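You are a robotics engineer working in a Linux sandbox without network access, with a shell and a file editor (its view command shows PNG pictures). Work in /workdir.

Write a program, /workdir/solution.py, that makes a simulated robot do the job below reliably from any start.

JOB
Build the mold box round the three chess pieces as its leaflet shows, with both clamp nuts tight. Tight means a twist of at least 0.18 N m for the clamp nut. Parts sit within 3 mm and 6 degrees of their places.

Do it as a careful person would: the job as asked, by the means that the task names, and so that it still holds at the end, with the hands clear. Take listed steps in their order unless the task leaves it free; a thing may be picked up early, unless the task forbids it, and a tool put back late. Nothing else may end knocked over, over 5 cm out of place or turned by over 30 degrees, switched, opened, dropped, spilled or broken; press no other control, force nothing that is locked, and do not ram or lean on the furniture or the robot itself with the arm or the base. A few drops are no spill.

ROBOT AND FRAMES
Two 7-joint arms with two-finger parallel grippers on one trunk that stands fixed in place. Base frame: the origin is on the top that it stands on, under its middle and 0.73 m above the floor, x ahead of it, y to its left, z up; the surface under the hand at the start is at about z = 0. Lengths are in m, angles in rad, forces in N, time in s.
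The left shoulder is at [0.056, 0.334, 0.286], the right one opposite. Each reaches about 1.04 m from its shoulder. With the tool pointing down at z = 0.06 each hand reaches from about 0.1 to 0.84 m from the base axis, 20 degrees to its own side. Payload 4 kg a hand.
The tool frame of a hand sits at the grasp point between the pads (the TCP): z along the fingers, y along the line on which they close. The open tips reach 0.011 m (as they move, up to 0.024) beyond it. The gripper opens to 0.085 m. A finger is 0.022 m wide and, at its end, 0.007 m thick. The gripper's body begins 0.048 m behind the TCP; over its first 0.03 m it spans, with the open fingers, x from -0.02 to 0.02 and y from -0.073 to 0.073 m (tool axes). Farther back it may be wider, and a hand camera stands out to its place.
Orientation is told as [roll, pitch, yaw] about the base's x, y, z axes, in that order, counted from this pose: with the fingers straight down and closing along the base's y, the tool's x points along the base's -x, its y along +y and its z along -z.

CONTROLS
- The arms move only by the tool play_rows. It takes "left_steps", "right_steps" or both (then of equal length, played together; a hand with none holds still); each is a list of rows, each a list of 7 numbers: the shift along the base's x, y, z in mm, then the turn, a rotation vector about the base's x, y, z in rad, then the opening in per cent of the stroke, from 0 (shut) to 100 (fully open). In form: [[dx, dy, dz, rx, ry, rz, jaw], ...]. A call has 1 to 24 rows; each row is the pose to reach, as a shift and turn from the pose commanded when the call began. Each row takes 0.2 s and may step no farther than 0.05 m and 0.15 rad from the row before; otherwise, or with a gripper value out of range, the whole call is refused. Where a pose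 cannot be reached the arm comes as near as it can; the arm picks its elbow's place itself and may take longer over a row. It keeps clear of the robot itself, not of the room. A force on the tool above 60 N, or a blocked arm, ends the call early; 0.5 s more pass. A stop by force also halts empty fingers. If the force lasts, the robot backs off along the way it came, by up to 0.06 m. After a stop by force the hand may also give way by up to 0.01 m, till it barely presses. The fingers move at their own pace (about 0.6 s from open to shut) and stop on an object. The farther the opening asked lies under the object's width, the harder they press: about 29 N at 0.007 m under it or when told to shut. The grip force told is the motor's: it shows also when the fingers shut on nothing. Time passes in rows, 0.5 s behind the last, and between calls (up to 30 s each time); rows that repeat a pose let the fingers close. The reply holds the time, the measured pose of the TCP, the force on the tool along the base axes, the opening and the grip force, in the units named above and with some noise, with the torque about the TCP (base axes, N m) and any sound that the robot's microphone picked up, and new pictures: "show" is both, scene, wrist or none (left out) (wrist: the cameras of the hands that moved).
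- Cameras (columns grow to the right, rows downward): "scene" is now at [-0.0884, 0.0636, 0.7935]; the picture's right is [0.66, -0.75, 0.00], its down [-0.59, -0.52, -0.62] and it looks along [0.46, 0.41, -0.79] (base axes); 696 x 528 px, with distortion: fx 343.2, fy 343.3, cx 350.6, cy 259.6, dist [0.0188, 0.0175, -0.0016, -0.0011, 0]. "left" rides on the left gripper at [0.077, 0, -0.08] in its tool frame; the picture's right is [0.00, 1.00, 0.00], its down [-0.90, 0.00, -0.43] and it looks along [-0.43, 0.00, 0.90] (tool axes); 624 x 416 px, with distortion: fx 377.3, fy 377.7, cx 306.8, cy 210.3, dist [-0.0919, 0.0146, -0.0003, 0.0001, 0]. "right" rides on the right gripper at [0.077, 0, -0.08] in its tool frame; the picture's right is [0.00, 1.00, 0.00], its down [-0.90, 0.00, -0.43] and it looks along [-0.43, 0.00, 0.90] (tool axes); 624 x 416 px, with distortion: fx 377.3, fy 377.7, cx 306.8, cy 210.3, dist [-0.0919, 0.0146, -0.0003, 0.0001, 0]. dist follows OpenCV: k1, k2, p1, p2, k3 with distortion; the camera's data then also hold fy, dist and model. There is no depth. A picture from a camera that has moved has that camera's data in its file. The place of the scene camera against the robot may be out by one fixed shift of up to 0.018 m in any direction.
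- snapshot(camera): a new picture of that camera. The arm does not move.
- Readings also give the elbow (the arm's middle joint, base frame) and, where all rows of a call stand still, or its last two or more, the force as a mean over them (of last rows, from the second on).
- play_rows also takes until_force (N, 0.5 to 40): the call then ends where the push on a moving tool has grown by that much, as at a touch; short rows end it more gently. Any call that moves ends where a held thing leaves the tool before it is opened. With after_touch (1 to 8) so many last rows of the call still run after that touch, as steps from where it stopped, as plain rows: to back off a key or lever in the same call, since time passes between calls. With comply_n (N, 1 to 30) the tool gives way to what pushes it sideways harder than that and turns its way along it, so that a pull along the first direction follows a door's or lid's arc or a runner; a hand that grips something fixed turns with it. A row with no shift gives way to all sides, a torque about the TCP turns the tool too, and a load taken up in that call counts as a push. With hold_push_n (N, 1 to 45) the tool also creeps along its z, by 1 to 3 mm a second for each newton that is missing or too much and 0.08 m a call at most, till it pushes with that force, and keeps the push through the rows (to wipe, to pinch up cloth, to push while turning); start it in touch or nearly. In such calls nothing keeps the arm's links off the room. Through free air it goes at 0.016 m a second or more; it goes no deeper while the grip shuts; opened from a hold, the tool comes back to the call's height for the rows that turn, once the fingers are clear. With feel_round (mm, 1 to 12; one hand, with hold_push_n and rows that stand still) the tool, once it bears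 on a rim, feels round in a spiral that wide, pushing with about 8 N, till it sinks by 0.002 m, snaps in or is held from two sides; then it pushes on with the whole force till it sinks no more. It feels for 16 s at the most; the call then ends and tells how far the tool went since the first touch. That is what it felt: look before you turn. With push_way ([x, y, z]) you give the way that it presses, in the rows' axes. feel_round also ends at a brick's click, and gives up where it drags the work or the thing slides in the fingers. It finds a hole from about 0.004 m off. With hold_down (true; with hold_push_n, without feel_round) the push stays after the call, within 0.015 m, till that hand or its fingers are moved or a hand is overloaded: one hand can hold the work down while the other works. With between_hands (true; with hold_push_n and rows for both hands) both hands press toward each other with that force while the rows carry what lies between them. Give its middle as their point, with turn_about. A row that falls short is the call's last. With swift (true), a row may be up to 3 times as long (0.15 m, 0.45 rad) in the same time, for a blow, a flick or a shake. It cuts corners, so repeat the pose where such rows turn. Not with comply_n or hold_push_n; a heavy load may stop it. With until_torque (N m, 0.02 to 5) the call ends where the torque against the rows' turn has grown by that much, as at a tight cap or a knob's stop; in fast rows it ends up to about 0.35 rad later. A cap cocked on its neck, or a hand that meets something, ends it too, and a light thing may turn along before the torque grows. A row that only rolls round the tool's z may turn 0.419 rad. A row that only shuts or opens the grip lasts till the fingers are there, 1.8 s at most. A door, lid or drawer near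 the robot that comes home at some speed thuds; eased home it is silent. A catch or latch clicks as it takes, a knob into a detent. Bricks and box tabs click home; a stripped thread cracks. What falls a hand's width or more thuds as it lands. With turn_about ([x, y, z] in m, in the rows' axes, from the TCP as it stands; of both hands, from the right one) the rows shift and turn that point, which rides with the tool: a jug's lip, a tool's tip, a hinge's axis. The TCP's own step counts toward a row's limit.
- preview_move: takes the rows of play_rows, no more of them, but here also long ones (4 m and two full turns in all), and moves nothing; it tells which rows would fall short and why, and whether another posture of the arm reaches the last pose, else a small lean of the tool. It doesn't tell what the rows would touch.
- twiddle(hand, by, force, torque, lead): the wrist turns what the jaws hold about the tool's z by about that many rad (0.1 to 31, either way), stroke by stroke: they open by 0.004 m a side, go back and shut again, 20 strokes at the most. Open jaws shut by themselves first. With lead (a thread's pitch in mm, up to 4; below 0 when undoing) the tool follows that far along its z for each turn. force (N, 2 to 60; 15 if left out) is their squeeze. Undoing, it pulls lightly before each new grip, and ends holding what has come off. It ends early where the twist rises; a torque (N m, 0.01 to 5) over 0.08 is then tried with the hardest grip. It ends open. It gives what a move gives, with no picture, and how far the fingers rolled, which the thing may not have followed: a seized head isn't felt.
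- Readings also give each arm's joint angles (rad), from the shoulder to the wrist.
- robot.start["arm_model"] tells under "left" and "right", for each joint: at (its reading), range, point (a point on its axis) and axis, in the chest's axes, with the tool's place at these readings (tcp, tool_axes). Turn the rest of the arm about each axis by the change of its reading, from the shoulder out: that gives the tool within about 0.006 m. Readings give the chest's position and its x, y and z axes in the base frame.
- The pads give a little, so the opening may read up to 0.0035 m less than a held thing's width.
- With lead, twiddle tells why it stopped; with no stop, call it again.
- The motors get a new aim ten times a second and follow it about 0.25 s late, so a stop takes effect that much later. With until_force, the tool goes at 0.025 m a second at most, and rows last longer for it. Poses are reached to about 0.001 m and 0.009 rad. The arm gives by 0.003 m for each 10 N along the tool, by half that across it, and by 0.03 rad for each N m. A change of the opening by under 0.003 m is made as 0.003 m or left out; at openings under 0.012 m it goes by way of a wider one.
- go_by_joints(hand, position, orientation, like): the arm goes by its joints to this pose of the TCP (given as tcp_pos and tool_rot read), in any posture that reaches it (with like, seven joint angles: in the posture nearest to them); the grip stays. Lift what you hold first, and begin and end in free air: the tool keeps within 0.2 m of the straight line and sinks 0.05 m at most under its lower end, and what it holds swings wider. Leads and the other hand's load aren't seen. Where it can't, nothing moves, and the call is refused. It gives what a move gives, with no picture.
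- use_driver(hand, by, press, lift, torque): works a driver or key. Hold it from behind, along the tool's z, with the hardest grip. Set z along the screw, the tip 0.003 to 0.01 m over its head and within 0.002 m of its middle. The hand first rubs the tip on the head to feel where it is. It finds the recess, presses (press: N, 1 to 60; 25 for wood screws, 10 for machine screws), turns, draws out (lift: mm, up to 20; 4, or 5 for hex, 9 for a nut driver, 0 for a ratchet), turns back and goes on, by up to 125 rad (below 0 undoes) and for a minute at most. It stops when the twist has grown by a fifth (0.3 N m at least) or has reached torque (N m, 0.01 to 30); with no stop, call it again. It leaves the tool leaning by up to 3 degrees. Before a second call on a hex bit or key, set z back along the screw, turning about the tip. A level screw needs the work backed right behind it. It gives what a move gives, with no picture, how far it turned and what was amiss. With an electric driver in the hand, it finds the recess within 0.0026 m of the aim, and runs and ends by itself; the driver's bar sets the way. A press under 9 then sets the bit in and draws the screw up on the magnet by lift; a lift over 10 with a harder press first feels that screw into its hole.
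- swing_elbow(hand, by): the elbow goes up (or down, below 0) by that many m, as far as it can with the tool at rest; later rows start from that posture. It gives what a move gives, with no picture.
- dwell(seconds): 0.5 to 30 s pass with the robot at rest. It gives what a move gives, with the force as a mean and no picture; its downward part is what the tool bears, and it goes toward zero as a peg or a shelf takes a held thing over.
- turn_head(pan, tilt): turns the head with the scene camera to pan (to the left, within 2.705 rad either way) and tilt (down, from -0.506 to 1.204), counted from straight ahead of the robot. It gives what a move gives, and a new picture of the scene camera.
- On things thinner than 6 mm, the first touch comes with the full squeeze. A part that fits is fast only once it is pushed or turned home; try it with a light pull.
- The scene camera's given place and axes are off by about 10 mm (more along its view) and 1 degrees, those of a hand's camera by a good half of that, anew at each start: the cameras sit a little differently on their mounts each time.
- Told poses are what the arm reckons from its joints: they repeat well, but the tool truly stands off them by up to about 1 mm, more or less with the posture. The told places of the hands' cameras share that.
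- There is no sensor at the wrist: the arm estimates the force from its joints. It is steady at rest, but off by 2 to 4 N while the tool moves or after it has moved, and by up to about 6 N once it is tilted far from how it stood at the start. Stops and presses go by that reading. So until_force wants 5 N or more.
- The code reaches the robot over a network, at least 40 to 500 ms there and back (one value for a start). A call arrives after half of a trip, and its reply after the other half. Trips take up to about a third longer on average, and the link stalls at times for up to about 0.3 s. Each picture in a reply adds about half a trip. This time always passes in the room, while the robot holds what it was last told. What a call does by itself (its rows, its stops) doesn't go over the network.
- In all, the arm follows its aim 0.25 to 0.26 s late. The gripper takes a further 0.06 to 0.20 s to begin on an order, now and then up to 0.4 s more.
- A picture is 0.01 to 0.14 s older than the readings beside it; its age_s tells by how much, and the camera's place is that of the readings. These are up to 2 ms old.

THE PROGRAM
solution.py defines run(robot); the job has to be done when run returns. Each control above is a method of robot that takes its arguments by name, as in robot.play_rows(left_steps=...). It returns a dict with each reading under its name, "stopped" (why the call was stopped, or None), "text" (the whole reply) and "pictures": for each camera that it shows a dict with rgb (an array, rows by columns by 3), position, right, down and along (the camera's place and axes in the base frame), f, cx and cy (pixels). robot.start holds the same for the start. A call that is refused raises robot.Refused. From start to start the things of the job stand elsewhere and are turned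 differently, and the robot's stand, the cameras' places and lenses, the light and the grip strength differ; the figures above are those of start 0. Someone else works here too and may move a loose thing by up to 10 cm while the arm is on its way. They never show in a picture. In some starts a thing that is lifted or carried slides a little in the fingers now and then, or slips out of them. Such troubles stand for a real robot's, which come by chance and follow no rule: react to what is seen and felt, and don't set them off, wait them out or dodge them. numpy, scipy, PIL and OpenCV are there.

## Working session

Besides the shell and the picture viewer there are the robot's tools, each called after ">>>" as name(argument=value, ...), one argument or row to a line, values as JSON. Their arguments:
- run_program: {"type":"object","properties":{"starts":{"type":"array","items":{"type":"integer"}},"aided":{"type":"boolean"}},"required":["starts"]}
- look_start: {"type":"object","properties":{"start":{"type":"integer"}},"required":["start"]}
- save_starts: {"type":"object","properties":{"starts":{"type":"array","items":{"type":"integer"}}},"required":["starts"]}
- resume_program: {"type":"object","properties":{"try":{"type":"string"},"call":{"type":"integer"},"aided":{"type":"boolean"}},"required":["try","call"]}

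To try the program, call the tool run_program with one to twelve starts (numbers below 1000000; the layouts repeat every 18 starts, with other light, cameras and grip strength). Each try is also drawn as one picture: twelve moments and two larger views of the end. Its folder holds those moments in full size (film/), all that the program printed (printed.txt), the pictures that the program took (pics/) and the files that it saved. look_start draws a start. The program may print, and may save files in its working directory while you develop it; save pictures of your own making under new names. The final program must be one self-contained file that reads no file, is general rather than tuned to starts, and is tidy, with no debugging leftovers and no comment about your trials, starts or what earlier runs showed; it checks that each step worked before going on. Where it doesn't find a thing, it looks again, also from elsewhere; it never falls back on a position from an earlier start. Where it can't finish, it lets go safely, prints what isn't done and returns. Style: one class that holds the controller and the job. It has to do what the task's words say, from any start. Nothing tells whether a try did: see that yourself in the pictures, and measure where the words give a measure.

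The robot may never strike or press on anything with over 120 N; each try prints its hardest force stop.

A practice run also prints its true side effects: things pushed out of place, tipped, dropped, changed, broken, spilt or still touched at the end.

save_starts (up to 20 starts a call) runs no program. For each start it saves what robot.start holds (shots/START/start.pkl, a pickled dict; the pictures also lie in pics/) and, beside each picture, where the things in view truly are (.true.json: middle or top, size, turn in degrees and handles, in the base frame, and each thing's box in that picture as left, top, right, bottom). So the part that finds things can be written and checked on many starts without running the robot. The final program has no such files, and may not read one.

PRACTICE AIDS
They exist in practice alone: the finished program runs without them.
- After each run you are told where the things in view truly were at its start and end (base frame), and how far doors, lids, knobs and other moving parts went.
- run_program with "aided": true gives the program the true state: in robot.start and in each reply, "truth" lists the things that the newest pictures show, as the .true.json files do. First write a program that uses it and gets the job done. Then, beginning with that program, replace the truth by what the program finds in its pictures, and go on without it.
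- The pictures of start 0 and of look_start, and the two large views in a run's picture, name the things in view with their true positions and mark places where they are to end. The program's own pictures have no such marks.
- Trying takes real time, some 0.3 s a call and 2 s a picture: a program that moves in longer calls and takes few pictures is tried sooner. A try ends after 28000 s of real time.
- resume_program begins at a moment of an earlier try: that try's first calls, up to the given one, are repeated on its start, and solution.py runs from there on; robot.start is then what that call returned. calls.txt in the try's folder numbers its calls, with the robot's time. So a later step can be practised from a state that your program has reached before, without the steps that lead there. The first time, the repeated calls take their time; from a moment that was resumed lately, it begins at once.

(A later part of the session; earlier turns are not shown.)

```bash
cd /workdir; cat dev/slides.py | head -60; cat dev/x_giveup.py dev/x_short.py dev/x_drop.py; grep -n "grip\|TROUBLE\|picked" runs/031_start117/printed.txt | head -40 | cut -c1-220
```

```text
import re,sys,glob,numpy as np
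for f in sorted(sum((glob.glob(f'/workdir/runs/{r}*/printed.txt') for r in sys.argv[1:]),[])):
    kind=None;out=[];n=0
    for l in open(f):
        m=re.search(r'picked (.*) width',l)
        if m: kind=m[1]; n+=1
        m=re.search(r'^\[ *(\d+).*  grip .*\] ([\d.]+) (\d+) ([\d.inf]+) w .* err \[(.*?)\] yaw (\S+) tilt (\S+)',l)
        if m:
            e=np.array(m[5].split(),float); tilt=float(m[7]); tilt=min(tilt,180-tilt)
            if np.abs(e).max()>2.2 or tilt>2: out.append(f'{m[1]} {kind} e{e} tilt{tilt:.0f} s{m[2]}')
    print(f.split('/')[-2],n,'; '.join(out)[:420])

# practice: treat some loads as shifted, and lay them down askew
_GU = SimpleNamespace(kinds=None)
_fg = MoldBoxBuilder.feel_grip
def _feel_or_give_up(self, hand, view):
    result = _fg(self, hand, view)
    if _GU.kinds is None:
        rng = _GU.rng = np.random.default_rng(int(self.robot.start["pictures"]["scene"]["f"] * 1e4) + 1)
        _GU.kinds = [rng.choice(["rook", "bishop", "pawn", "post"]), rng.choice(["short wall", "long wall"])] + ["frame"] * (rng.random() < 0.3)
    if self.load.kind in _GU.kinds:
        _GU.kinds.remove(self.load.kind); _log("GIVE UP", self.load.kind)
        try: self.give_up_grip(hand)
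        finally:
            home = self.load.home
            if self.load.kind != "frame":
                axis = home.pose[:3, 0] if "wall" in self.load.kind else (home.pose @ inverse(self.load.grip))[:3, 1]
                home.pose = pose_of(home.pose[:3, 3], turn(axis * _GU.rng.choice([-1, 1]) * (0.25 if "wall" in self.load.kind else 0.6)) @ home.pose[:3, :3])
    return result
MoldBoxBuilder.feel_grip = _feel_or_give_up

# practice: stop once the frame is on
_adv2 = MoldBoxBuilder.advance
MoldBoxBuilder.advance = lambda self: False if self.seats[-3].part and not self.upset else _adv2(self)

# practice drops
_DROP = SimpleNamespace(rng=None, left=3, p=0.2, share=0.5)
_rise = MoldBoxBuilder.rise
def _rise_or_drop(self, hand):
    if _DROP.rng is None:
        _DROP.rng = np.random.default_rng(int(self.robot.start["pictures"]["scene"]["f"] * 1e4))
        if _DROP.rng.random() > _DROP.share: _DROP.left = 0
        _log("drops planned", _DROP.left)
    if __import__("sys")._getframe(1).f_code.co_name == "pick" and _DROP.left and _DROP.rng.random() < _DROP.p:
        _DROP.left -= 1
        short = -self.headroom(hand, self.tool(hand)); poses = paced(line(self.tool(hand), shifted(self.tool(hand), UP * short)), 0.015, True)
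        k = min(_DROP.rng.choice([4, 4, 6, 9]), len(poses) - 1); poses = poses[:k + 1] + [poses[k]] * 2
        self.call("play_rows", **{hand + "_steps": [self.row(hand, p, 0 if i < k else self.load.width + 0.006) for i, p in enumerate(poses)]})
        self.set_jaws(hand, 0); _log("DROPPED", self.load.kind, k)
        return
    _rise(self, hand)
MoldBoxBuilder.rise = _rise_or_drop
57:[ 62 t158 c16 w144] picked rook width 0.0262 grip [ 0.2 -0.1 54.3] [179.9  -0.1 150.1]
60:[ 64 t162 c16 w151]   grip [ 0.3 -0.9 54. ] [179.9  -0.2 150.1] 0.97 119 0.29 w 0.0262 
62:[ 66 t166 c16 w158]   grip [ 0.4 -0.9 47.1] [-178.7   -2.5  150. ] 0.92 100 0.32 w 0.0262 
67:[ 72 t191 c17 w195]   grip [ 0.4 -1.6 52.3] [179.9  -0.8 150.1] 0.98 120 0.26 w 0.0262 
69:[ 74 t196 c17 w202]   grip [ 1.3 -1.5 43.8] [177.2   3.9 150.1] 0.98 66 0.37 w 0.0262 
74:[ 80 t220 c17 w245]   grip [-3.2 -1.4 48.9] [174.    9.4 149.8] 0.97 95 0.28 w 0.0262 
76:[ 82 t225 c18 w252]   grip [-2.2 -1.5 41.9] [175.8   6.4 150.1] 0.94 88 0.27 w 0.0262 
80:[ 87 t250 c18 w293] TROUBLE RuntimeError('the rook did not go into its place')
94:[102 t283 c19 w329] picked rook width 0.0269 grip [-0.2 -0.3 53.6] [179.8  -0.1  30.1]
97:[104 t287 c19 w335]   grip [ 0.8 -0.8 53.5] [179.8  -0.2  30.1] 0.97 121 0.29 w 0.0269 
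99:[106 t291 c20 w341]   grip [ 2.8 -0.4 62. ] [-179.3    1.5   30.1] 0.75 121 0.65 w 0.0269 
109:[120 t317 c22 w367] picked bishop width 0.0175 grip [-0.5 -0.3 50.3] [179.8  -0.4  29.7]
112:[122 t321 c22 w372]   grip [ 0.1 -0.9 50.6] [179.9  -0.5  29.7] 0.9 132 0.34 w 0.0175 
114:[124 t326 c22 w378]   grip [-0.9 -0.9 45.6] [176.5  -6.   29.9] 0.75 124 0.77 w 0.0175 
118:[130 t350 c23 w413]   grip [ 1.3 -1.1 48.8] [-179.5    0.    29.7] 0.95 137 0.26 w 0.0175 
120:[132 t354 c23 w419]   grip [ 1.2 -1.  47.8] [-179.5    0.2   29.7] 0.69 144 0.8 w 0.0175 
131:[150 t402 c30 w465] picked pawn width 0.0175 grip [10.7  0.5 42.7] [-165.6   14.1   46.7]
134:[152 t406 c31 w469]   grip [10.  -0.1 42.2] [-165.6   14.1   46.7] 0.86 136 0.52 w 0.0175 
136:[154 t410 c31 w475]   grip [ 9.5  0.  42.7] [-165.7   14.1   46.6] 0.78 125 0.58 w 0.0175 
147:[167 t434 c33 w495] picked post width 0.0199 grip [-0.1 -0.5 69.7] [179.8   0.1   0.3]
150:[169 t436 c33 w499]   grip [ 0.2  0.3 68.8] [-179.8    0.4    0.3] 1.0 150 0.24 w 0.0199 
152:[171 t441 c33 w505]   grip [-0.6  0.2 69.2] [-179.9    0.3    0.2] 0.97 147 0.27 w 0.0199 
162:[185 t466 c35 w532] picked post width 0.0199 grip [-0.8  0.  69.7] [179.6   0.4  90. ]
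165:[188 t473 c35 w540]   grip [-1.2 -0.6 69.6] [179.6  -0.1  90. ] 1.0 105 0.21 w 0.0199 
167:[190 t477 c36 w546]   grip [-0.8 -0.4 69.5] [179.6  -0.   90. ] 1.0 106 0.23 w 0.0199 
177:[203 t499 c38 w567] picked post width 0.0199 grip [ 0.7  0.6 70.2] [-179.9   -0.2 -179.7]
180:[207 t506 c38 w578]   grip [ 0.3  0.6 69. ] [-179.8   -0.6 -179.7] 0.92 146 0.25 w 0.0199 
182:[209 t511 c38 w584]   grip [ 0.7  0.4 68.6] [-179.8   -0.8 -179.8] 0.81 148 0.5 w 0.0199 
192:[223 t542 c48 w625] picked post width 0.0199 grip [19.3 -0.7 65.6] [-159.9   -0.4   90.1]
195:[226 t547 c49 w631]   grip [20.2  0.4 67.4] [-160.1   -0.    90.2] 1.0 195 0.15 w 0.0199 
197:[228 t551 c49 w638]   grip [20.  -0.  67.2] [-160.     0.    90.2] 0.88 196 0.38 w 0.0199 
210:[242 t577 c54 w668] picked short wall width 0.0049 grip [-0.   0.1 72.7] [180.    0.    0.2]
213:[244 t580 c54 w672]   grip [-0.   0.2 72.7] [-179.9   -0.     0.2] 0.77 142 0.53 w 0.0049 
215:[246 t581 c54 w675]   grip [ 0.  -0.  72.7] [-179.8   -0.     0.4] 0.88 143 0.43 w 0.0049 
227:[263 t613 c56 w710] picked short wall width 0.0049 grip [ 0.2  0.2 72.6] [-179.9   -0.2    0.2]
230:[265 t616 c56 w714]   grip [ 0.5 -0.2 72.4] [-179.7   -0.3    0.3] 0.87 145 0.51 w 0.0049 
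232:[267 t618 c56 w717]   grip [ 0.6  0.2 72.5] [-179.9   -0.2    0.4] 0.83 145 0.48 w 0.0049 
244:[284 t651 c60 w760] picked long wall width 0.0049 grip [ 0.1 -0.3 59.9] [179.8  -0.2  -0.1]
247:[286 t654 c60 w766]   grip [ 1.2  0.3 60. ] [180.   -0.1   0.1] 0.93 248 0.38 w 0.0049 
249:[288 t656 c61 w769]   grip [ 1.5  0.4 60. ] [180.   -0.1   0.2] 0.98 254 0.34 w 0.0049 
```

```bash
cd /workdir; cat src/40_vision.py
```

```text
# ----------------------------------------------------------------------------
# Vision. A body is a pair (mesh, pose); a view is a picture without distortion.
# ----------------------------------------------------------------------------

# The mix of red, green and blue that falls off at the rim of each colour.
EDGE_KEYS = {BLUE: (-1, 0, 1), WHITE: (1, 0, 0), PURPLE: (0.8, -1, 0.2), GREEN: (-0.5, 1, -0.5),
             IVORY: (1, 0, -1), YELLOW: (1, 0, -1), ORANGE: (1, -0.5, -0.5), WOOD: (1, 0, -1),
             PAPER: (0.2, 0.2, 0.2), SHINY: (0, 0, 0)}
# Least hue, greatest hue and least saturation.
HUES = {BLUE: (205, 240, 0.3), PURPLE: (246, 290, 0.22), GREEN: (105, 160, 0.2), IVORY: (32, 58, 0.12),
        YELLOW: (32, 58, 0.16), ORANGE: (15, 44, 0.62), WOOD: (18, 45, 0.2)}
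WOOD_HUE = 39.5         # up to this hue, what lies on wood can't be told from it
# BLENDS[a, b]: a thing of colour a can't be made out next to one of colour b; the last column is the table.
BLENDS = np.eye(PAPER + 1, PAPER + 2, dtype=bool)
BLENDS[:, [STEEL, BLACK, PAPER]] = True
BLENDS[np.ix_([IVORY, YELLOW, WOOD], [IVORY, YELLOW, ORANGE, WOOD])] = BLENDS[ORANGE, YELLOW] = True


def colour_cast(rgb):
    """The commonest near-grey of a picture, as a share of its green."""
    pixels = cv2.blur(rgb.astype("f4"), (5, 5))[::4, ::4].reshape(-1, 3)
    pixels = pixels[(pixels.min(1) > 35) & (pixels.max(1) < 240)]
    casts, cast = np.log(pixels / pixels[:, 1:2]), np.zeros(3)
    for radius in (0.22, 0.12, 0.07, 0.05, 0.04):
        near = casts[np.linalg.norm(casts - cast, axis=1) < radius]
        if len(near) > 50:
            cast = np.median(near, axis=0)
    return np.exp(cast)


def view_of(picture, cast):
    height, width = picture["rgb"].shape[:2]
    f, border = picture["f"], np.array([28, 18])
    lens = np.array([[f, 0, picture["cx"]], [0, picture.get("fy", f), picture["cy"]], [0, 0, 1]])
    centre = lens[:2, 2] + border
    u, v = cv2.initUndistortRectifyMap(
        lens, np.array(picture.get("dist", np.zeros(5)), float), None,
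        np.array([[f, 0, centre[0]], [0, f, centre[1]], [0, 0, 1]]),
        (width + 2 * border[0], height + 2 * border[1]), cv2.CV_32FC1)
    rgb = cv2.remap((picture["rgb"] / cast).astype("f4"), u, v, cv2.INTER_CUBIC, borderMode=cv2.BORDER_REPLICATE)
    axes = np.array([picture["right"], picture["down"], picture["along"]]).T
    told = pose_of(picture["position"], Rotation.from_matrix(axes).as_matrix())
    hsv = cv2.cvtColor(cv2.GaussianBlur(np.maximum(rgb, 0), (0, 0), 0.9) / 255, cv2.COLOR_RGB2HSV)
    return SimpleNamespace(rgb=rgb, hsv=hsv, f=f, centre=centre, told=told, pose=told, fingers=[],
                           glare=(rgb * cast).max(2) > 246, valid=(u > 1) & (u < width - 2) & (v > 1) & (v < height - 2))


def grown(mask, pixels):
    return cv2.dilate(mask.astype("u1"), np.ones((2 * pixels + 1,) * 2)) > 0


def paper_mask(view):
    """Where a picture is bright and has print on it."""
    grey = view.rgb.mean(2)
    blank = cv2.morphologyEx(grey, cv2.MORPH_CLOSE, np.ones((7, 7)))
    bright = blank > 1.35 * np.percentile(grey[view.valid], 30)
    printed = grown(bright & (grey < 0.7 * blank), 14) & bright & (view.hsv[..., 1] < 0.3)
    return ~grown(~grown(printed, 8), 8) & view.valid


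def colour_mask(view, colour):
    if colour == PAPER:
        return paper_mask(view)
    low, high, vivid = HUES[colour]
    hue, saturation, value = np.moveaxis(view.hsv, 2, 0)
    return (hue > low) & (hue < high) & (saturation > vivid) & (saturation * value > 0.035) & view.valid


def flatten(view, points):
    """Pixels of points in the camera's frame."""
    return points[..., :2] / np.maximum(points[..., 2:], 1e-3) * view.f + view.centre


def project(view, points):
    return flatten(view, carry(inverse(view.pose), points))


def on_level(view, pixel, z):
    ray = view.pose[:3, :3] @ np.r_[(np.asarray(pixel) - view.centre) / view.f, 1]
    return view.pose[:3, 3] + ray * (z - view.pose[2, 3]) / min(ray[2], -0.05)


def sample(image, pixels):
    grid = pixels.astype("f4")
    return cv2.remap(image.astype("f4", copy=False), grid[..., 0], grid[..., 1], cv2.INTER_LINEAR)


def front_faces(view, bodies):
    """The triangles that face the camera, in its frame, and their colours."""
    corners = np.concatenate([carry(inverse(view.pose) @ pose, mesh.points)[mesh.faces] for mesh, pose in bodies])
    front = np.linalg.det(corners) < -1e-14
    return corners[front], np.concatenate([mesh.colours for mesh, _ in bodies])[front]


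def first_hit(view, corners, pixels):
    """For each pixel the nearest triangle (or -1) and its depth."""
    flat = flatten(view, corners)
    near = np.flatnonzero(((flat.max(1) >= pixels.min(0)) & (flat.min(1) <= pixels.max(0))).all(1)
                          | (corners[..., 2].min(1) < 0.001))
    if not len(near):
        return np.full(len(pixels), -1), np.full(len(pixels), np.inf)
    rays = np.c_[(pixels - view.centre) / view.f, np.ones(len(pixels))].astype("f4")
    maps = np.linalg.inv(corners[near]).astype("f4")
    a, b, c = (rays @ maps[:, :, k].T for k in range(3))
    nearness = (a + b + c) * ((a >= 0) & (b >= 0) & (c >= 0))
    best = nearness.max(1)
    return np.where(best > 0, near[nearness.argmax(1)], -1), 1 / np.maximum(best, 1e-6)


def silhouette(view, bodies):
    mask = np.zeros(view.valid.shape, "u1")
    if bodies:
        corners = front_faces(view, bodies)[0]
        corners = corners[corners[..., 2].min(1) > 0.01]
        for triangle in np.round(flatten(view, corners) * 8).astype("i4"):
            cv2.fillConvexPoly(mask, triangle, 1, shift=3)
    return mask > 0


def plain_mask(view, colour, bodies):
    """Where a picture has a colour, but for what may be the wood among the bodies."""
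    wood = [body for body in bodies if body[0].colours[0] == WOOD and BLENDS[colour, WOOD]]
    woody = grown(silhouette(view, wood), 3) & ((view.hsv[..., 0] < WOOD_HUE) | view.glare) if wood else False
    return colour_mask(view, colour) > woody


def outline(view, mesh, pose, others, count=260):
    """Points on a body's rim that are in sight, with the outward normal in the picture."""
    points = carry(inverse(view.pose) @ pose, mesh.points)
    front = np.linalg.det(points[mesh.faces]) < 0
    a, b, face, other = mesh.edges.T
    rim = (front[face] != front[other]) & (np.minimum(points[a, 2], points[b, 2]) > 0.03)
    rim &= np.isin(mesh.colours[face], list(EDGE_KEYS))
    a, b, colour = np.where(front[face], a, b)[rim], np.where(front[face], b, a)[rim], mesh.colours[face[rim]]
    run = flatten(view, points[b]) - flatten(view, points[a])
    length = np.hypot(*run.T) + 1e-9
    spacing = np.clip(length.sum() / (3 * count), 1.5, 5.0)
    along = np.arange(spacing / 2, length.sum(), spacing)
    k = np.searchsorted(np.cumsum(length), along)
    t = 1 + (along - np.cumsum(length)[k]) / length[k]
    t = (t * points[a[k], 2] / (t * points[a[k], 2] + (1 - t) * points[b[k], 2]))[:, None]
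    spots = points[a[k]] * (1 - t) + points[b[k]] * t
    pixels = flatten(view, spots)
    inside = ((pixels > 5) & (pixels < np.array(view.valid.shape[::-1]) - 6)).all(1)
    k, spots, pixels = k[inside], spots[inside], pixels[inside]
    normals, seen = np.c_[-run[k, 1], run[k, 0]] / length[k, None], np.ones(len(k), bool)
    if len(k):
        corners, colours = front_faces(view, [(mesh, pose)] + others + view.fingers)
        colours = np.r_[colours, -1]
        seen = first_hit(view, corners, pixels + 0.05 * normals)[1] > spots[:, 2] - 0.001
        for offset in (-2, -1, 1, 3):
            beside = pixels + offset * normals
            there = colours[first_hit(view, corners, beside)[0]]
            seen &= there == colour[k] if offset < 0 else ~BLENDS[colour[k], there]
            seen &= view.valid[beside[:, 1].astype(int), beside[:, 0].astype(int)]
    return SimpleNamespace(points=carry(inverse(pose) @ view.pose, spots[seen]), pixels=pixels[seen],
                           normals=normals[seen], colours=colour[k][seen])


def find_edges(view, rim, reach):
    """How far along its normal each rim point has an edge in the picture, and how clear that is."""
    steps = np.arange(-reach - 1.5, reach + 1.51, 0.5)
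    lines = rim.pixels[:, None] + steps[:, None] * rim.normals[:, None]
    sideways = (rim.normals[:, ::-1] * [1, -1])[:, None]
    profiles = np.mean([sample(view.rgb, lines + side * sideways) for side in (-1.2, 0, 1.2)], axis=0)
    profiles = (profiles[:, 1:] + profiles[:, :-1]) / 2
    key = np.einsum("nsc,nc->ns", profiles, np.array([EDGE_KEYS[colour] for colour in rim.colours]))
    light = np.where(rim.colours[:, None] == PAPER, 1, profiles.sum(2) + 1)
    # This is nought where only the shading changes.
    drop = (key[:, :-3] * light[:, 3:] - key[:, 3:] * light[:, :-3]) / light.mean(1, keepdims=True)
    change = np.linalg.norm(profiles[:, :-3] - profiles[:, 3:], axis=2) / 2
    drop = np.where(rim.colours[:, None] == SHINY, change, drop)
    before, here, after, offsets = drop[:, :-2], drop[:, 1:-1], drop[:, 2:], steps[3:-3]
    peaks = np.where((here >= before) & (here > after), here, 0)
    best = np.arange(len(key)), (peaks * np.exp(-0.5 * (offsets / reach) ** 2)).argmax(1)
    bend = np.minimum(before[best] - 2 * here[best] + after[best], -1e-6)
    offset = offsets[best[1]] + np.clip(0.25 * (before[best] - after[best]) / bend, -0.25, 0.25)
    return offset, np.clip((peaks[best] - 3) / 8, 0, 1)


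def fit(views, mesh, pose, doubt, others=(), reaches=(8, 4, 2.5), axes=None):
    """Moves a body till its rim lies on the edges in the pictures.

    doubt: how far it may be from `pose` (three shifts and three turns, about the pose `axes`).
    The result's support is the share of the rim that the pictures bear out; its firmness is
    that share among the edges that hold the body in the level direction where it is least.
    """
    axes = pose_of(pose[:3, 3]) if axes is None else axes
    local, state = inverse(axes) @ pose, np.zeros(7)
    scale = np.r_[doubt, 0.25]
    result = nothing = SimpleNamespace(pose=pose, support=0.0, firmness=0.0, count=0, miss=np.inf)
    for reach in reaches:
        rows, offsets, weights = [], [], []
        for view in views:
            rim = outline(view, mesh, result.pose, list(others))
            if len(rim.pixels):
                offset, weight = find_edges(view, rim, reach)
                seen = carry(inverse(view.pose) @ result.pose, rim.points)
                pull = np.c_[rim.normals, -(rim.normals * seen[:, :2]).sum(1) / seen[:, 2]] * view.f / seen[:, 2:]
                pull = pull @ (view.pose[:3, :3].T @ axes[:3, :3])
                lever = carry(inverse(axes) @ result.pose, rim.points) - state[:3]
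                rows.append(np.c_[pull, np.cross(lever, pull), rim.colours != WHITE])
                offsets.append(offset - state[6] * (rim.colours != WHITE))
                weights.append(weight)
        if sum(map(len, rows)) < 12:
            return nothing
        rows, offsets, weights = np.vstack(rows) * scale, np.concatenate(offsets), np.concatenate(weights)
        trust, step = min(1.0, 60 / len(rows)) / 0.3 ** 2, np.zeros(7)
        for width in np.geomspace(reach, max(0.5, reach / 5), 5):
            robust = trust * weights / (1 + ((offsets - rows @ step) / width) ** 2) ** 2
            step = np.linalg.solve((rows.T * robust) @ rows + np.eye(7), (rows.T * robust) @ offsets - state / scale)
        state = state + step * scale
        misses = np.abs(offsets - rows @ step)
        borne, level = (misses < 1.0) & (weights > 0.2), rows[:, :2] / scale[:2]
        shares = np.linalg.solve(level.T @ level + np.eye(2), level[borne].T @ level[borne])
        result = SimpleNamespace(pose=axes @ nudge(state[:6]) @ local, count=len(rows), support=borne.mean(),
                                 firmness=np.linalg.eigvals(shares).real.min(),
                                 miss=np.mean(np.where(weights > 0.2, np.minimum(misses, 2), 2)))
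    return result


def doubt_of(level, height, tilt, yaw):
    """Doubts in mm and degrees as the six numbers that `fit` takes."""
    return np.r_[np.array([level, level, height]) / 1000, np.radians([tilt, tilt, yaw])]


def agreement(view, mesh, pose, others=()):
    """How well a body's colour fills just its shape in a picture, and the share of it that is in sight."""
    points = carry(inverse(view.pose) @ pose, mesh.points)
    if points[:, 2].max() < 0.05:
        return 0.0, 0.0
    size = np.array(view.valid.shape[::-1])
    flat = np.clip(flatten(view, points), -size, 2 * size)
    step = max(np.sqrt(np.ptp(flat, axis=0).prod() / 900), 1)
    grid = np.dstack(np.meshgrid(*(np.arange(low - 3 * step, high + 3 * step, step)
                                   for low, high in zip(flat.min(0), flat.max(0)))))
    pixels, own = grid.reshape(-1, 2), front_faces(view, [(mesh, pose)])[0]
    shape = first_hit(view, own, pixels)[0] >= 0
    corners, colours = front_faces(view, [(mesh, pose)] + list(others) + view.fingers)
    hit = first_hit(view, corners, pixels)[0]
    colour, there = mesh.colours[0], np.r_[colours, -1][hit]
    valid = sample(view.valid, grid).ravel() > 0.9
    mine = (hit >= 0) & (hit < len(own)) & (there == colour) & valid
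    round_it = grown(shape.reshape(grid.shape[:2]), 3).ravel() & ~mine & ~BLENDS[colour, there] & valid
    coloured = sample(plain_mask(view, colour, others), grid).ravel() > 0.5
    return ((coloured & mine).sum() / max((mine | coloured & round_it).sum(), 1),
            mine.sum() / max(shape.sum(), 1))


def search(views, kind, others=(), near=None):
    """The level pose, near a point if given, at which a kind's pattern agrees best with the pictures, and how well."""
    pattern, fields, layers = kind.pattern, [], []
    for view in views:
        known = view.valid & ~silhouette(view, list(others) + view.fingers)
        fields.append(np.dstack([(2.0 * colour_mask(view, kind.colour) - 1) * known, known]).astype("f4"))
    xs, ys = np.arange(-0.3, 0.95, pattern.cell), np.arange(-1.1, 1.1, pattern.cell)
    for z in np.unique(pattern.points[:, 2]):
        ground = np.dstack(np.meshgrid(xs, ys, z))
        total = sum(sample(field, project(view, ground)) for view, field in zip(views, fields))
        layers.append((total[..., 0] / np.maximum(total[..., 1], 1), pattern.points[:, 2] == z))
    half = int(np.linalg.norm(pattern.points[:, :2], axis=1).max() / pattern.cell) + 1
    far = near is not None and np.hypot(xs - near[0], ys[:, None] - near[1]) > KIT_RADIUS
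    best = (None, -np.inf)
    for yaw in np.radians(np.arange(0, 180 if len(layers) == 1 else 360, 4)):
        u, v = np.round(pattern.points @ turn((0, 0, yaw))[:2].T / pattern.cell).astype(int).T + half
        scores = -1.0 * far
        for layer, rows in layers:
            kernel = np.zeros((2 * half + 1,) * 2, "f4")
            np.add.at(kernel, (v[rows], u[rows]), pattern.weights[rows])
            scores = scores + cv2.filter2D(layer, -1, kernel, borderType=cv2.BORDER_CONSTANT)
        row, column = np.unravel_index(scores.argmax(), scores.shape)
        if scores[row, column] > best[1]:
            best = (flat_pose(xs[column], ys[row], 0, yaw), scores[row, column])
    return best


def stray_mask(view, colour, bodies):
    """Where a picture has a colour that the bodies don't account for."""
    alike = [body for body in bodies if BLENDS[colour, body[0].colours[0]] and body[0].colours[0] != WOOD]
    return plain_mask(view, colour, bodies) & ~grown(silhouette(view, alike + view.fingers), 3)


def blobs(view, colour, bodies):
    """The middles of patches of a colour, of a part's size, that the bodies don't account for."""
    mask = grown(~grown(~stray_mask(view, colour, bodies), 1), 1)
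    stats, middles = cv2.connectedComponentsWithStats(mask.astype("u1"))[2:]
    found = []
    for area, middle in zip(stats[1:, cv2.CC_STAT_AREA], middles[1:]):
        distance = np.linalg.norm(on_level(view, middle, 0.02) - view.pose[:3, 3])
        if distance < 0.6 and 0.012 < np.sqrt(area) * distance / view.f < (0.07 if colour in SMALL_PARTS else 0.16):
            found.append(middle)
    return found


def turned_by_grooves(view, pose):
    """A post's pose, turned so that its grooves lie where the picture has them, and how plain that is."""
    patch = np.array([(x, y, 69) for x in (6.2, 7.2, 8.2) for y in (-1.5, 0, 1.5)]) / 1000
    turns = [pose @ flat_pose(0, 0, 0, k * np.pi / 2) for k in range(4)]
    top = np.median(sample(view.rgb, project(view, carry(pose, patch - [0.0072, 0, 0]))[None])[0], axis=0)
    unlike = np.array([np.linalg.norm(sample(view.rgb, project(view, carry(way, patch))[None])[0] - top, axis=1).mean()
                       for way in turns]) / (np.linalg.norm(top) + 1)
    pairs = np.log(unlike + 0.03) + np.log(np.roll(unlike, -1) + 0.03)
    return turns[pairs.argmax()], pairs.max() - np.sort(pairs)[-2]


def has_bore(view, pose):
    """Whether the top of a nut at this pose is darker in its middle."""
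    bore, ring = (np.median(sample(view.rgb, project(view, carry(pose, np.c_[circle(radius), np.full(32, 14)] / 1000))[None])
                            .sum(2)) for radius in (1.8, 8))
    return bore < 0.7 * ring


def recognise(view, pixel, names, z, others):
    """The upright small part that best explains the patch round a pixel, as (kind, pose), or None."""
    options = []
    for name in names:
        kind = KINDS[name]
        spot = on_level(view, pixel, z + kind.cloud[:, 2].mean())
        for yaw in (0, 0.52, 1.05) if name == "post" else (0,):
            doubt = doubt_of(8, 0.2, 0.05, 15 if name == "post" else 0.01)
            result = fit([view], kind.mesh, flat_pose(*spot[:2], z, yaw), doubt, others, (10, 5, 2.5, 2.5))
            if name == "nut":
                result = fit([view], kind.face, result.pose, doubt, others, (4, 3, 2.5))
            score, seen = agreement(view, kind.mesh, result.pose, others)
            if score < 0.65:
                continue
            if name != "nut":
                plain = seen > 0.6 and result.support > 0.4
                options.append((score - 0.15 * min(result.miss, 2), (name, result.pose) if plain else None))
            elif seen > 0.6 and result.support > 0.65 and has_bore(view, result.pose):
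                return name, result.pose
    return max(options, key=lambda option: option[0], default=(0, None))[1]


def adopt(part, view, kind, pose):
    """Takes over what a picture shows of a part. It is sure once a close look bears out an earlier one."""
    distance = np.linalg.norm(pose[:3, 3] - view.pose[:3, 3])
    part.sure = distance < 0.3 and apart(part.pose, pose) < 0.006
    if kind == "post":
        pose, plain = turned_by_grooves(view, pose)
        part.sure &= plain > 0.4
    part.kind, part.pose, part.seen_from = kind, pose, min(distance, part.seen_from)


def fit_into_patches(views, kind, spots, others):
    """A few unlike poses that put a part within its colour in all the pictures, sought at random from some spots."""
    random = np.random.default_rng(len(others))
    fields = [cv2.distanceTransform((~stray_mask(view, kind.colour, others)).astype("u1"), cv2.DIST_L2, 3).clip(0, 60)
              for view in views]
    points = np.vstack([random.choice(kind.cloud, 90), random.choice(kind.mesh.points, 30)]) - kind.middle

    def cost(middles, rotations):
        placed = middles[:, None] + points @ rotations.as_matrix().transpose(0, 2, 1)
        outside = sum(np.log(sample(field - 60, project(view, placed)) / 3 + 21) for view, field in zip(views, fields))
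        strayed = np.maximum(np.linalg.norm(middles - spots, axis=1) - 0.015 - kind.half.max() / 2, 0)
        return (outside + 1000 * np.maximum(-placed[..., 2], 0)).mean(1) + 200 * strayed

    middles, rotations = spots + random.normal(0, 0.005, spots.shape), Rotation.random(len(spots), random)
    costs = cost(middles, rotations)
    for spread in np.geomspace(1, 0.03, 240):
        steps = random.normal(0, spread, (len(spots), 6)) * (random.random((len(spots), 6)) < 0.5)
        trial = middles + 0.02 * steps[:, :3], Rotation.from_rotvec(0.6 * steps[:, 3:]) * rotations
        new = cost(*trial)
        better = new < costs
        if better.any():
            middles[better], rotations[better], costs[better] = trial[0][better], trial[1][better], new[better]
    poses = []
    for k in np.argsort(costs):
        pose = pose_of(middles[k], rotations[k].as_matrix()) @ pose_of(-kind.middle)
        if len(poses) < 3 and all(mismatch(kind, pose, other) > 0.005 for other in poses):
            poses.append(pose)
    return poses


def mismatch(kind, a, b):
    """How far a part's corners at one pose are from those at another, whichever way round it is counted."""
    corners = kind.middle + kind.half * np.array(list(product((-1, 1), repeat=3)))
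    return min(np.linalg.norm(carry(a @ way, corners) - carry(b, corners), axis=1).mean() for way in kind.spins)


def flat_nut(views, middle, others):
    """The pose of a nut that lies flat near a point, or None. Its boss is up where the pictures show that rim."""
    result = fit(views, KINDS["nut"].face, pose_of(middle - NUT_BODY), doubt_of(5, 5, 0.1, 0.1), others, (14, 8, 4, 2.5))
    over = turned_over(result.pose, NUT_BODY, (1, 0, 0))
    boss = np.mean([fit([view], NUT_BOSS, over, doubt_of(0.8, 0.8, 0.3, 0.3), others, (3, 2.5)).support
                    for view in views]) > 0.45
    bored = np.mean([has_bore(view, shifted(result.pose, 0.004 * boss * UP)) for view in views])
    return None if result.support < 0.55 or bored < 0.5 else over if boss else result.pose


def make_out(views, names, spots, others, guesses=()):
    """The part that best explains a patch seen from several sides, however it lies, as (kind, pose), or None."""
    others = [body for body in others if body[0].colours[0] != PAPER]
    options = []
    for name in names:
        kind = KINDS[name]
        poses = fit_into_patches(views, kind, spots, others)
        poses += [turned_over(poses[0], kind.middle, (0, 1, 0), angle) for angle in (np.pi / 2, np.pi)]
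        poses += [levelled(poses[0] @ pose_of(kind.middle)) @ pose_of(-kind.middle), *guesses]
        for pose in poses:
            flat = flat_nut(views, carry(pose, kind.middle), others) if name == "nut" else None
            if flat is not None:
                return name, grounded(kind, flat)
            for doubt, reaches in ((doubt_of(4, 4, 8, 8), (8, 4)), (doubt_of(2, 2, 4, 4), (4, 2.5))):
                result = fit(views, kind.mesh, pose, doubt, others, reaches, pose_of(carry(pose, kind.middle)))
                pose = result.pose
            filled = np.mean([agreement(view, kind.mesh, pose, others)[0] for view in views])
            if result.support > 0.4 and result.count > 60 and filled > 0.4 and height_of(kind, pose)[0] > -0.004:
                options.append((filled - result.miss, name, grounded(kind, pose)))
    return max(options, key=lambda option: option[0])[1:] if options else None


def in_sight(view, points, others):
    """Which of some points are in the picture and not hidden."""
    pixels, depths = project(view, points), carry(inverse(view.pose), points)[:, 2]
    clear = first_hit(view, front_faces(view, others + view.fingers)[0], pixels)[1] > depths - 0.002
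    return clear & (sample(view.valid, pixels[None])[0] > 0.9)


def shows_nothing(view, spots, colour, others):
    """Whether a picture plainly has nothing of a colour near some spots."""
    near = grown(stray_mask(view, colour, others), 10)
    return in_sight(view, spots, others).mean() > 0.7 and not sample(near, project(view, spots)[None]).any()


def shows_wall(view, wall, others):
    """Whether a wall's top edge is where it should be, or None where it is hidden."""
    kind = KINDS[wall.kind]
    points = carry(wall.pose, np.linspace(-0.85, 0.85, 21)[:, None] * [kind.half[0], 0, 0] + 2 * kind.middle)
    points = points[in_sight(view, points, others)]
    if len(points) < 9:
        return None
    depth = carry(inverse(view.pose), points)[:, 2].mean()
    orange = grown(colour_mask(view, ORANGE), int(np.ceil(0.0012 * view.f / depth)))
    return bool(sample(orange, project(view, points)[None]).mean() > 0.4)


def shows_part(view, part, others):
    """Whether a picture from close above bears out a loose part's pose, which is refined by it."""
    if "wall" in part.kind and not part.astray:
        return shows_wall(view, part, others) is not False
    result = fit([view], face_of(part), part.pose, doubt_of(1.2, 0.3, 0.1, 1), others, (6, 3, 2.5),
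                 pose_of(middle_of(part)))
    if result.support > 0.6 and ("wall" not in part.kind or result.firmness > 0.4):
        part.pose = grounded(KINDS[part.kind], result.pose)
    return result.support > (0.3 if part.astray else 0.4) or result.count < 30


def fit_rack(views, pose, others):
    """The rack and the walls in it, or nothing. Of its four ways round, one has the walls on the orange."""
    walls = [thing_of(kind, flat_pose(0, y / 1000, RACK_FLOOR / 1000)) for kind, y in RACK_SLOTS]
    wood, orange, options = KINDS["rack"].mesh, mesh_on(np.eye(4), walls), []
    for k in range(4):
        rack = pose @ flat_pose(0, 0, 0, k * np.pi / 2)
        for reaches in ((10, 5), (4, 2.5)):
            result = fit(views, wood, rack, doubt_of(8, 0.3, 0.1, 4), others + [(orange, rack)], reaches)
            rack = result.pose
        if result.support > 0.5:
            options.append((sum((silhouette(view, [(orange, rack)]) * view.valid
                                 * (3 * colour_mask(view, ORANGE) - 1)).sum() for view in views), rack))
    excess, rack = max(options, key=lambda option: option[0], default=(0, None))
    if excess <= 0:
        return []
    result = fit(views, orange, rack, doubt_of(3, 0.3, 0.1, 1), others + [(wood, rack)], (6, 4, 2.5))
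    rack = levelled(result.pose if result.support > 0.5 else rack, 0)
    return [thing_of("rack", rack)] + [thing_of(wall.kind, rack @ wall.pose) for wall in walls]


def fit_frame(views, pose, others):
    kind = KINDS["frame"]
    result = fit(views, kind.mesh, shifted(pose, 0.012 * UP), doubt_of(8, 5, 6, 4), others, (12, 8, 4, 2.5))
    return [thing_of("frame", grounded(kind, result.pose))] if result.support > 0.5 else []


def solve_mounts(sightings, guess):
    """The base's pose and each camera's true pose on its told one, and the error that is left.

    sightings: (hand, the camera's told pose, the base's pose as that camera saw it).
    """
    hands = sorted({hand for hand, _, _ in sightings})
    corners = np.c_[rectangle(0.1, 0.05), np.zeros(4)]

    def unpack(x):
        return (guess @ flat_pose(x[0], x[1], 0, x[2]),
                {hand: nudge(x[3 + 6 * k:9 + 6 * k]) for k, hand in enumerate(hands)})

    def errors(x):
        base, mounts = unpack(x)
        return np.array([carry(told @ mounts[hand] @ seen, corners) - carry(base, corners)
                         for hand, told, seen in sightings])

    def residuals(x):
        return np.r_[errors(x).ravel() / 0.001, x[3:] / np.tile([0.006, 0.006, 0.01, 0.01, 0.01, 0.01], len(hands))]

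    x = least_squares(residuals, np.zeros(3 + 6 * len(hands)), x_scale=0.01).x
    return (*unpack(x), np.linalg.norm(errors(x), axis=2).mean(1).max())
```

```bash
cd /workdir/runs/031_start117; ls | head -50; cat ../../dev/sheet.py; python3 ../../dev/sheet.py /workdir/v/s117.jpg 3 0.6 d064_grip.jpg d066_grip.jpg d072_grip.jpg d074_grip.jpg d080_grip.jpg d082_grip.jpg; sed -n 50,100p printed.txt | cut -c1-250
```

```text
calls.txt
d056_measure.jpg
d064_grip.jpg
d066_grip.jpg
d072_grip.jpg
d074_grip.jpg
d080_grip.jpg
d082_grip.jpg
d096_measure.jpg
d104_grip.jpg
d106_grip.jpg
d114_measure.jpg
d122_grip.jpg
d124_grip.jpg
d130_grip.jpg
d132_grip.jpg
d144_measure.jpg
d152_grip.jpg
d154_grip.jpg
d161_measure.jpg
d169_grip.jpg
d171_grip.jpg
d179_measure.jpg
d188_grip.jpg
d190_grip.jpg
d197_measure.jpg
d207_grip.jpg
d209_grip.jpg
d217_measure.jpg
d226_grip.jpg
d228_grip.jpg
d236_measure.jpg
d244_grip.jpg
d246_grip.jpg
d257_measure.jpg
d265_grip.jpg
d267_grip.jpg
d278_measure.jpg
d286_grip.jpg
d288_grip.jpg
d296_sits_rook.jpg
d300_measure.jpg
d308_grip.jpg
d310_grip.jpg
d320_measure.jpg
d328_grip.jpg
d330_grip.jpg
d341_measure.jpg
d349_grip.jpg
d351_grip.jpg
import cv2,numpy as np,sys
def sheet(files,out,cols=3,scale=1.0,labels=None):
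    ims=[cv2.imread(f) if isinstance(f,str) else f for f in files]
    h=max(i.shape[0] for i in ims);w=max(i.shape[1] for i in ims)
    rows=(len(ims)+cols-1)//cols
    S=np.zeros((rows*h,cols*w,3),np.uint8)
    for k,i in enumerate(ims):
        i=i.copy()
        lab=labels[k] if labels else (files[k][-28:] if isinstance(files[k],str) else str(k))
        cv2.putText(i,lab,(3,14),0,0.5,(0,0,0),3);cv2.putText(i,lab,(3,14),0,0.5,(0,255,255),1)
        S[k//cols*h:k//cols*h+i.shape[0],k%cols*w:k%cols*w+i.shape[1]]=i
    if scale!=1:S=cv2.resize(S,None,fx=scale,fy=scale,interpolation=cv2.INTER_AREA if scale<1 else cv2.INTER_CUBIC)
    cv2.imwrite(out,S)
if __name__=='__main__':
    sheet(sys.argv[4:],sys.argv[1],int(sys.argv[2]),float(sys.argv[3]))
[ 54 t140 c14 w127]    rook [ 459.6 -305.9   -0. ] [-0.  0.  0.] False 
[ 54 t140 c15 w128] plan rook [ 0.46  -0.306] 0.63 right lean 0/0 w27  -> base [0.353 0.073 0.011] tilt 0
[ 55 t146 c15 w131] travel right [ 0.46  -0.306  0.166] [-0.   -0.   -0.52] J [-0.08  0.39 -0.18  1.87  0.09  0.88  2.47]
[ 56 t146 c15 w133] measure rook True [ 460.4 -304.9   -0. ] [-0. -0. -0.] 
[ 56 t146 c15 w134] approached rook [ 0.46  -0.305] 0.60 right lean 0/0 w27  -> base [0.353 0.073 0.011] tilt 0
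[ 59 t152 c16 w138]   shows rook True [0.  0.2 0. ] 
[ 61 t155 c16 w141]   forget rook [ 0.46  -0.305  0.   ]
[ 62 t158 c16 w144] picked rook width 0.0262 grip [ 0.2 -0.1 54.3] [179.9  -0.1 150.1]
[ 63 t162 c16 w150] travel right [0.353 0.073 0.166] [ 0.   -0.   -0.94] J [ 0.83  0.59 -0.17  1.53  0.11  1.03  1.16]
[ 64 t162 c16 w151]   track base True [357.1  34.    0. ] [  0.    0.  -84.1] 
[ 64 t162 c16 w151]   grip [ 0.3 -0.9 54. ] [179.9  -0.2 150.1] 0.97 119 0.29 w 0.0262 
[ 66 t166 c16 w157]   track base True [357.2  34.3   0. ] [  0.    0.  -84.1] 
[ 66 t166 c16 w158]   grip [ 0.4 -0.9 47.1] [-178.7   -2.5  150. ] 0.92 100 0.32 w 0.0262 
[ 68 t168 c16 w162]    stopped play_rows stopped in row 4 (right hand): the force on the tool changed by as much as was asked; the commanded pose now lies on the row's line, as far along as the tool got [0.3532, 0.0754, 0.0657] [-1.1, 1.0, -0.1] 0.02
[ 69 t169 c16 w188]    feel ool went since the first touch: [0.0003, 0.0012, -0.0013] | chest position: [0.0001, -0.0001, 0.2858] | chest axes: [[1.0, 0.0, 0.0001], [0.0, 1.0, 0.0], [-0.0001, 0.0, 1.0]] | head pan, tilt: [0.11, 1.002]
[ 70 t187 c16 w190]    stopped play_rows stopped in row 3 (right hand): the force on the tool changed by as much as was asked; the commanded pose now lies on the row's line, as far along as the tool got [0.3539, 0.0769, 0.0643] [0.0, -2.9, 1.4] 0.026
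[ 72 t191 c16 w194]   track base True [356.8  35.4   0. ] [  0.    0.  -84.2] 
[ 72 t191 c17 w195]   grip [ 0.4 -1.6 52.3] [179.9  -0.8 150.1] 0.98 120 0.26 w 0.0262 
[ 74 t196 c17 w201]   track base True [356.6  35.5   0. ] [  0.    0.  -84.3] 
[ 74 t196 c17 w202]   grip [ 1.3 -1.5 43.8] [177.2   3.9 150.1] 0.98 66 0.37 w 0.0262 
[ 76 t197 c17 w206]    stopped play_rows stopped in row 4 (right hand): the force on the tool changed by as much as was asked; the commanded pose now lies on the row's line, as far along as the tool got [0.3558, 0.0723, 0.0642] [1.0, 2.1, 0.8] 0.0262
[ 77 t199 c17 w237]    feel ol went since the first touch: [-0.0009, 0.0008, -0.0017] | chest position: [0.0001, -0.0001, 0.2858] | chest axes: [[1.0, 0.0, 0.0001], [0.0, 1.0, 0.0], [-0.0001, 0.0, 1.0]] | head pan, tilt: [0.11, 1.002]
[ 78 t216 c17 w239]    stopped play_rows stopped in row 4 (right hand): the force on the tool changed by as much as was asked; the commanded pose now lies on the row's line, as far along as the tool got [0.3551, 0.0733, 0.0619] [1.0, 0.6, 0.1] 0.0262
[ 80 t220 c17 w244]   track base True [358.1  34.8   0. ] [  0.    0.  -84.7] 
[ 80 t220 c17 w245]   grip [-3.2 -1.4 48.9] [174.    9.4 149.8] 0.97 95 0.28 w 0.0262 
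[ 82 t225 c17 w252]   track base True [358.   35.1   0. ] [  0.    0.  -84.8] 
[ 82 t225 c18 w252]   grip [-2.2 -1.5 41.9] [175.8   6.4 150.1] 0.94 88 0.27 w 0.0262 
[ 84 t227 c18 w256]    stopped play_rows stopped in row 3 (right hand): the force on the tool changed by as much as was asked; the commanded pose now lies on the row's line, as far along as the tool got [0.3574, 0.0726, 0.0619] [1.7, 3.2, 1.5] 0.0262
[ 85 t228 c18 w287]    feel ol went since the first touch: [-0.0024, 0.0004, -0.0006] | chest position: [0.0001, -0.0001, 0.2858] | chest axes: [[1.0, 0.0, 0.0001], [0.0, 1.0, 0.0], [-0.0001, 0.0, 1.0]] | head pan, tilt: [0.11, 1.002]
[ 86 t245 c18 w289]    stopped play_rows stopped in row 3 (right hand): the force on the tool changed by as much as was asked; the commanded pose now lies on the row's line, as far along as the tool got [0.3552, 0.0732, 0.0611] [-0.3, 1.6, 0.2] 0.026
[ 87 t250 c18 w293] TROUBLE RuntimeError('the rook did not go into its place')
the rook did not go into its place
[ 88 t254 c18 w299] travel right [ 0.464 -0.305  0.154] [ 0.01  0.13 -0.52] J [-0.27  0.52 -0.39  1.76  0.13  1.    2.46]
[ 90 t258 c18 w308]    stopped play_rows stopped in row 7 (right hand): the force on the tool changed by as much as was asked; the commanded pose now lies on the row's line, as far along as the tool got [0.4643, -0.3056, 0.0502] [0.9, 1.2, 1.7] 0.026
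[ 91 t261 c18 w309] delivered rook table [ 460.4 -304.7    0. ] [-0.  -0.  -0.3]
[ 93 t266 c18 w313] travel right [ 0.384 -0.007  0.201] [-0.    0.3  -1.03] J [ 0.28  0.49 -0.44  1.69 -0.12  0.98  1.51]
[ 94 t266 c18 w314]   track base True [357.9  34.6   0. ] [  0.    0.  -84.8] 
[ 94 t266 c18 w314] inspected
[ 94 t266 c18 w314] plan rook [ 0.46  -0.305] 0.61 right lean 0/0 w27  -> base [0.354 0.073 0.011] tilt 0
[ 95 t271 c18 w317] travel right [ 0.46  -0.305  0.166] [ 0.   -0.   -2.62] J [ 0.17  0.38  0.14  1.88 -0.07  0.87  0.53]
[ 96 t271 c19 w318] measure rook True [ 461.4 -306.1    0. ] [-0.  0. -0.] 
[ 96 t271 c19 w318] approached rook [ 0.461 -0.306] 0.56 right lean 0/0 w27  -> base [0.354 0.073 0.011] tilt 0
[ 99 t277 c19 w324]   shows rook True [ 0.2  0.4 -0. ] 
[101 t280 c19 w326]   forget rook [ 0.462 -0.306  0.   ]
[102 t283 c19 w329] picked rook width 0.0269 grip [-0.2 -0.3 53.6] [179.8  -0.1  30.1]
[103 t287 c19 w335] travel right [0.355 0.074 0.166] [-0.    0.   -0.96] J [ 0.72  0.62 -0.36  1.52  0.23  1.05  1.06]
[104 t287 c19 w335]   track base True [357.9  34.6   0. ] [  0.    0.  -84.7] 
[104 t287 c19 w335]   grip [ 0.8 -0.8 53.5] [179.8  -0.2  30.1] 0.97 121 0.29 w 0.0269 
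[106 t291 c20 w341]   track base True [357.6  34.9   0. ] [  0.    0.  -84.7] 
[106 t291 c20 w341]   grip [ 2.8 -0.4 62. ] [-179.3    1.5   30.1] 0.75 121 0.65 w 0.0269 
[108 t295 c20 w345] inserted rook base [-0.1, -0.5, 4.6]
```

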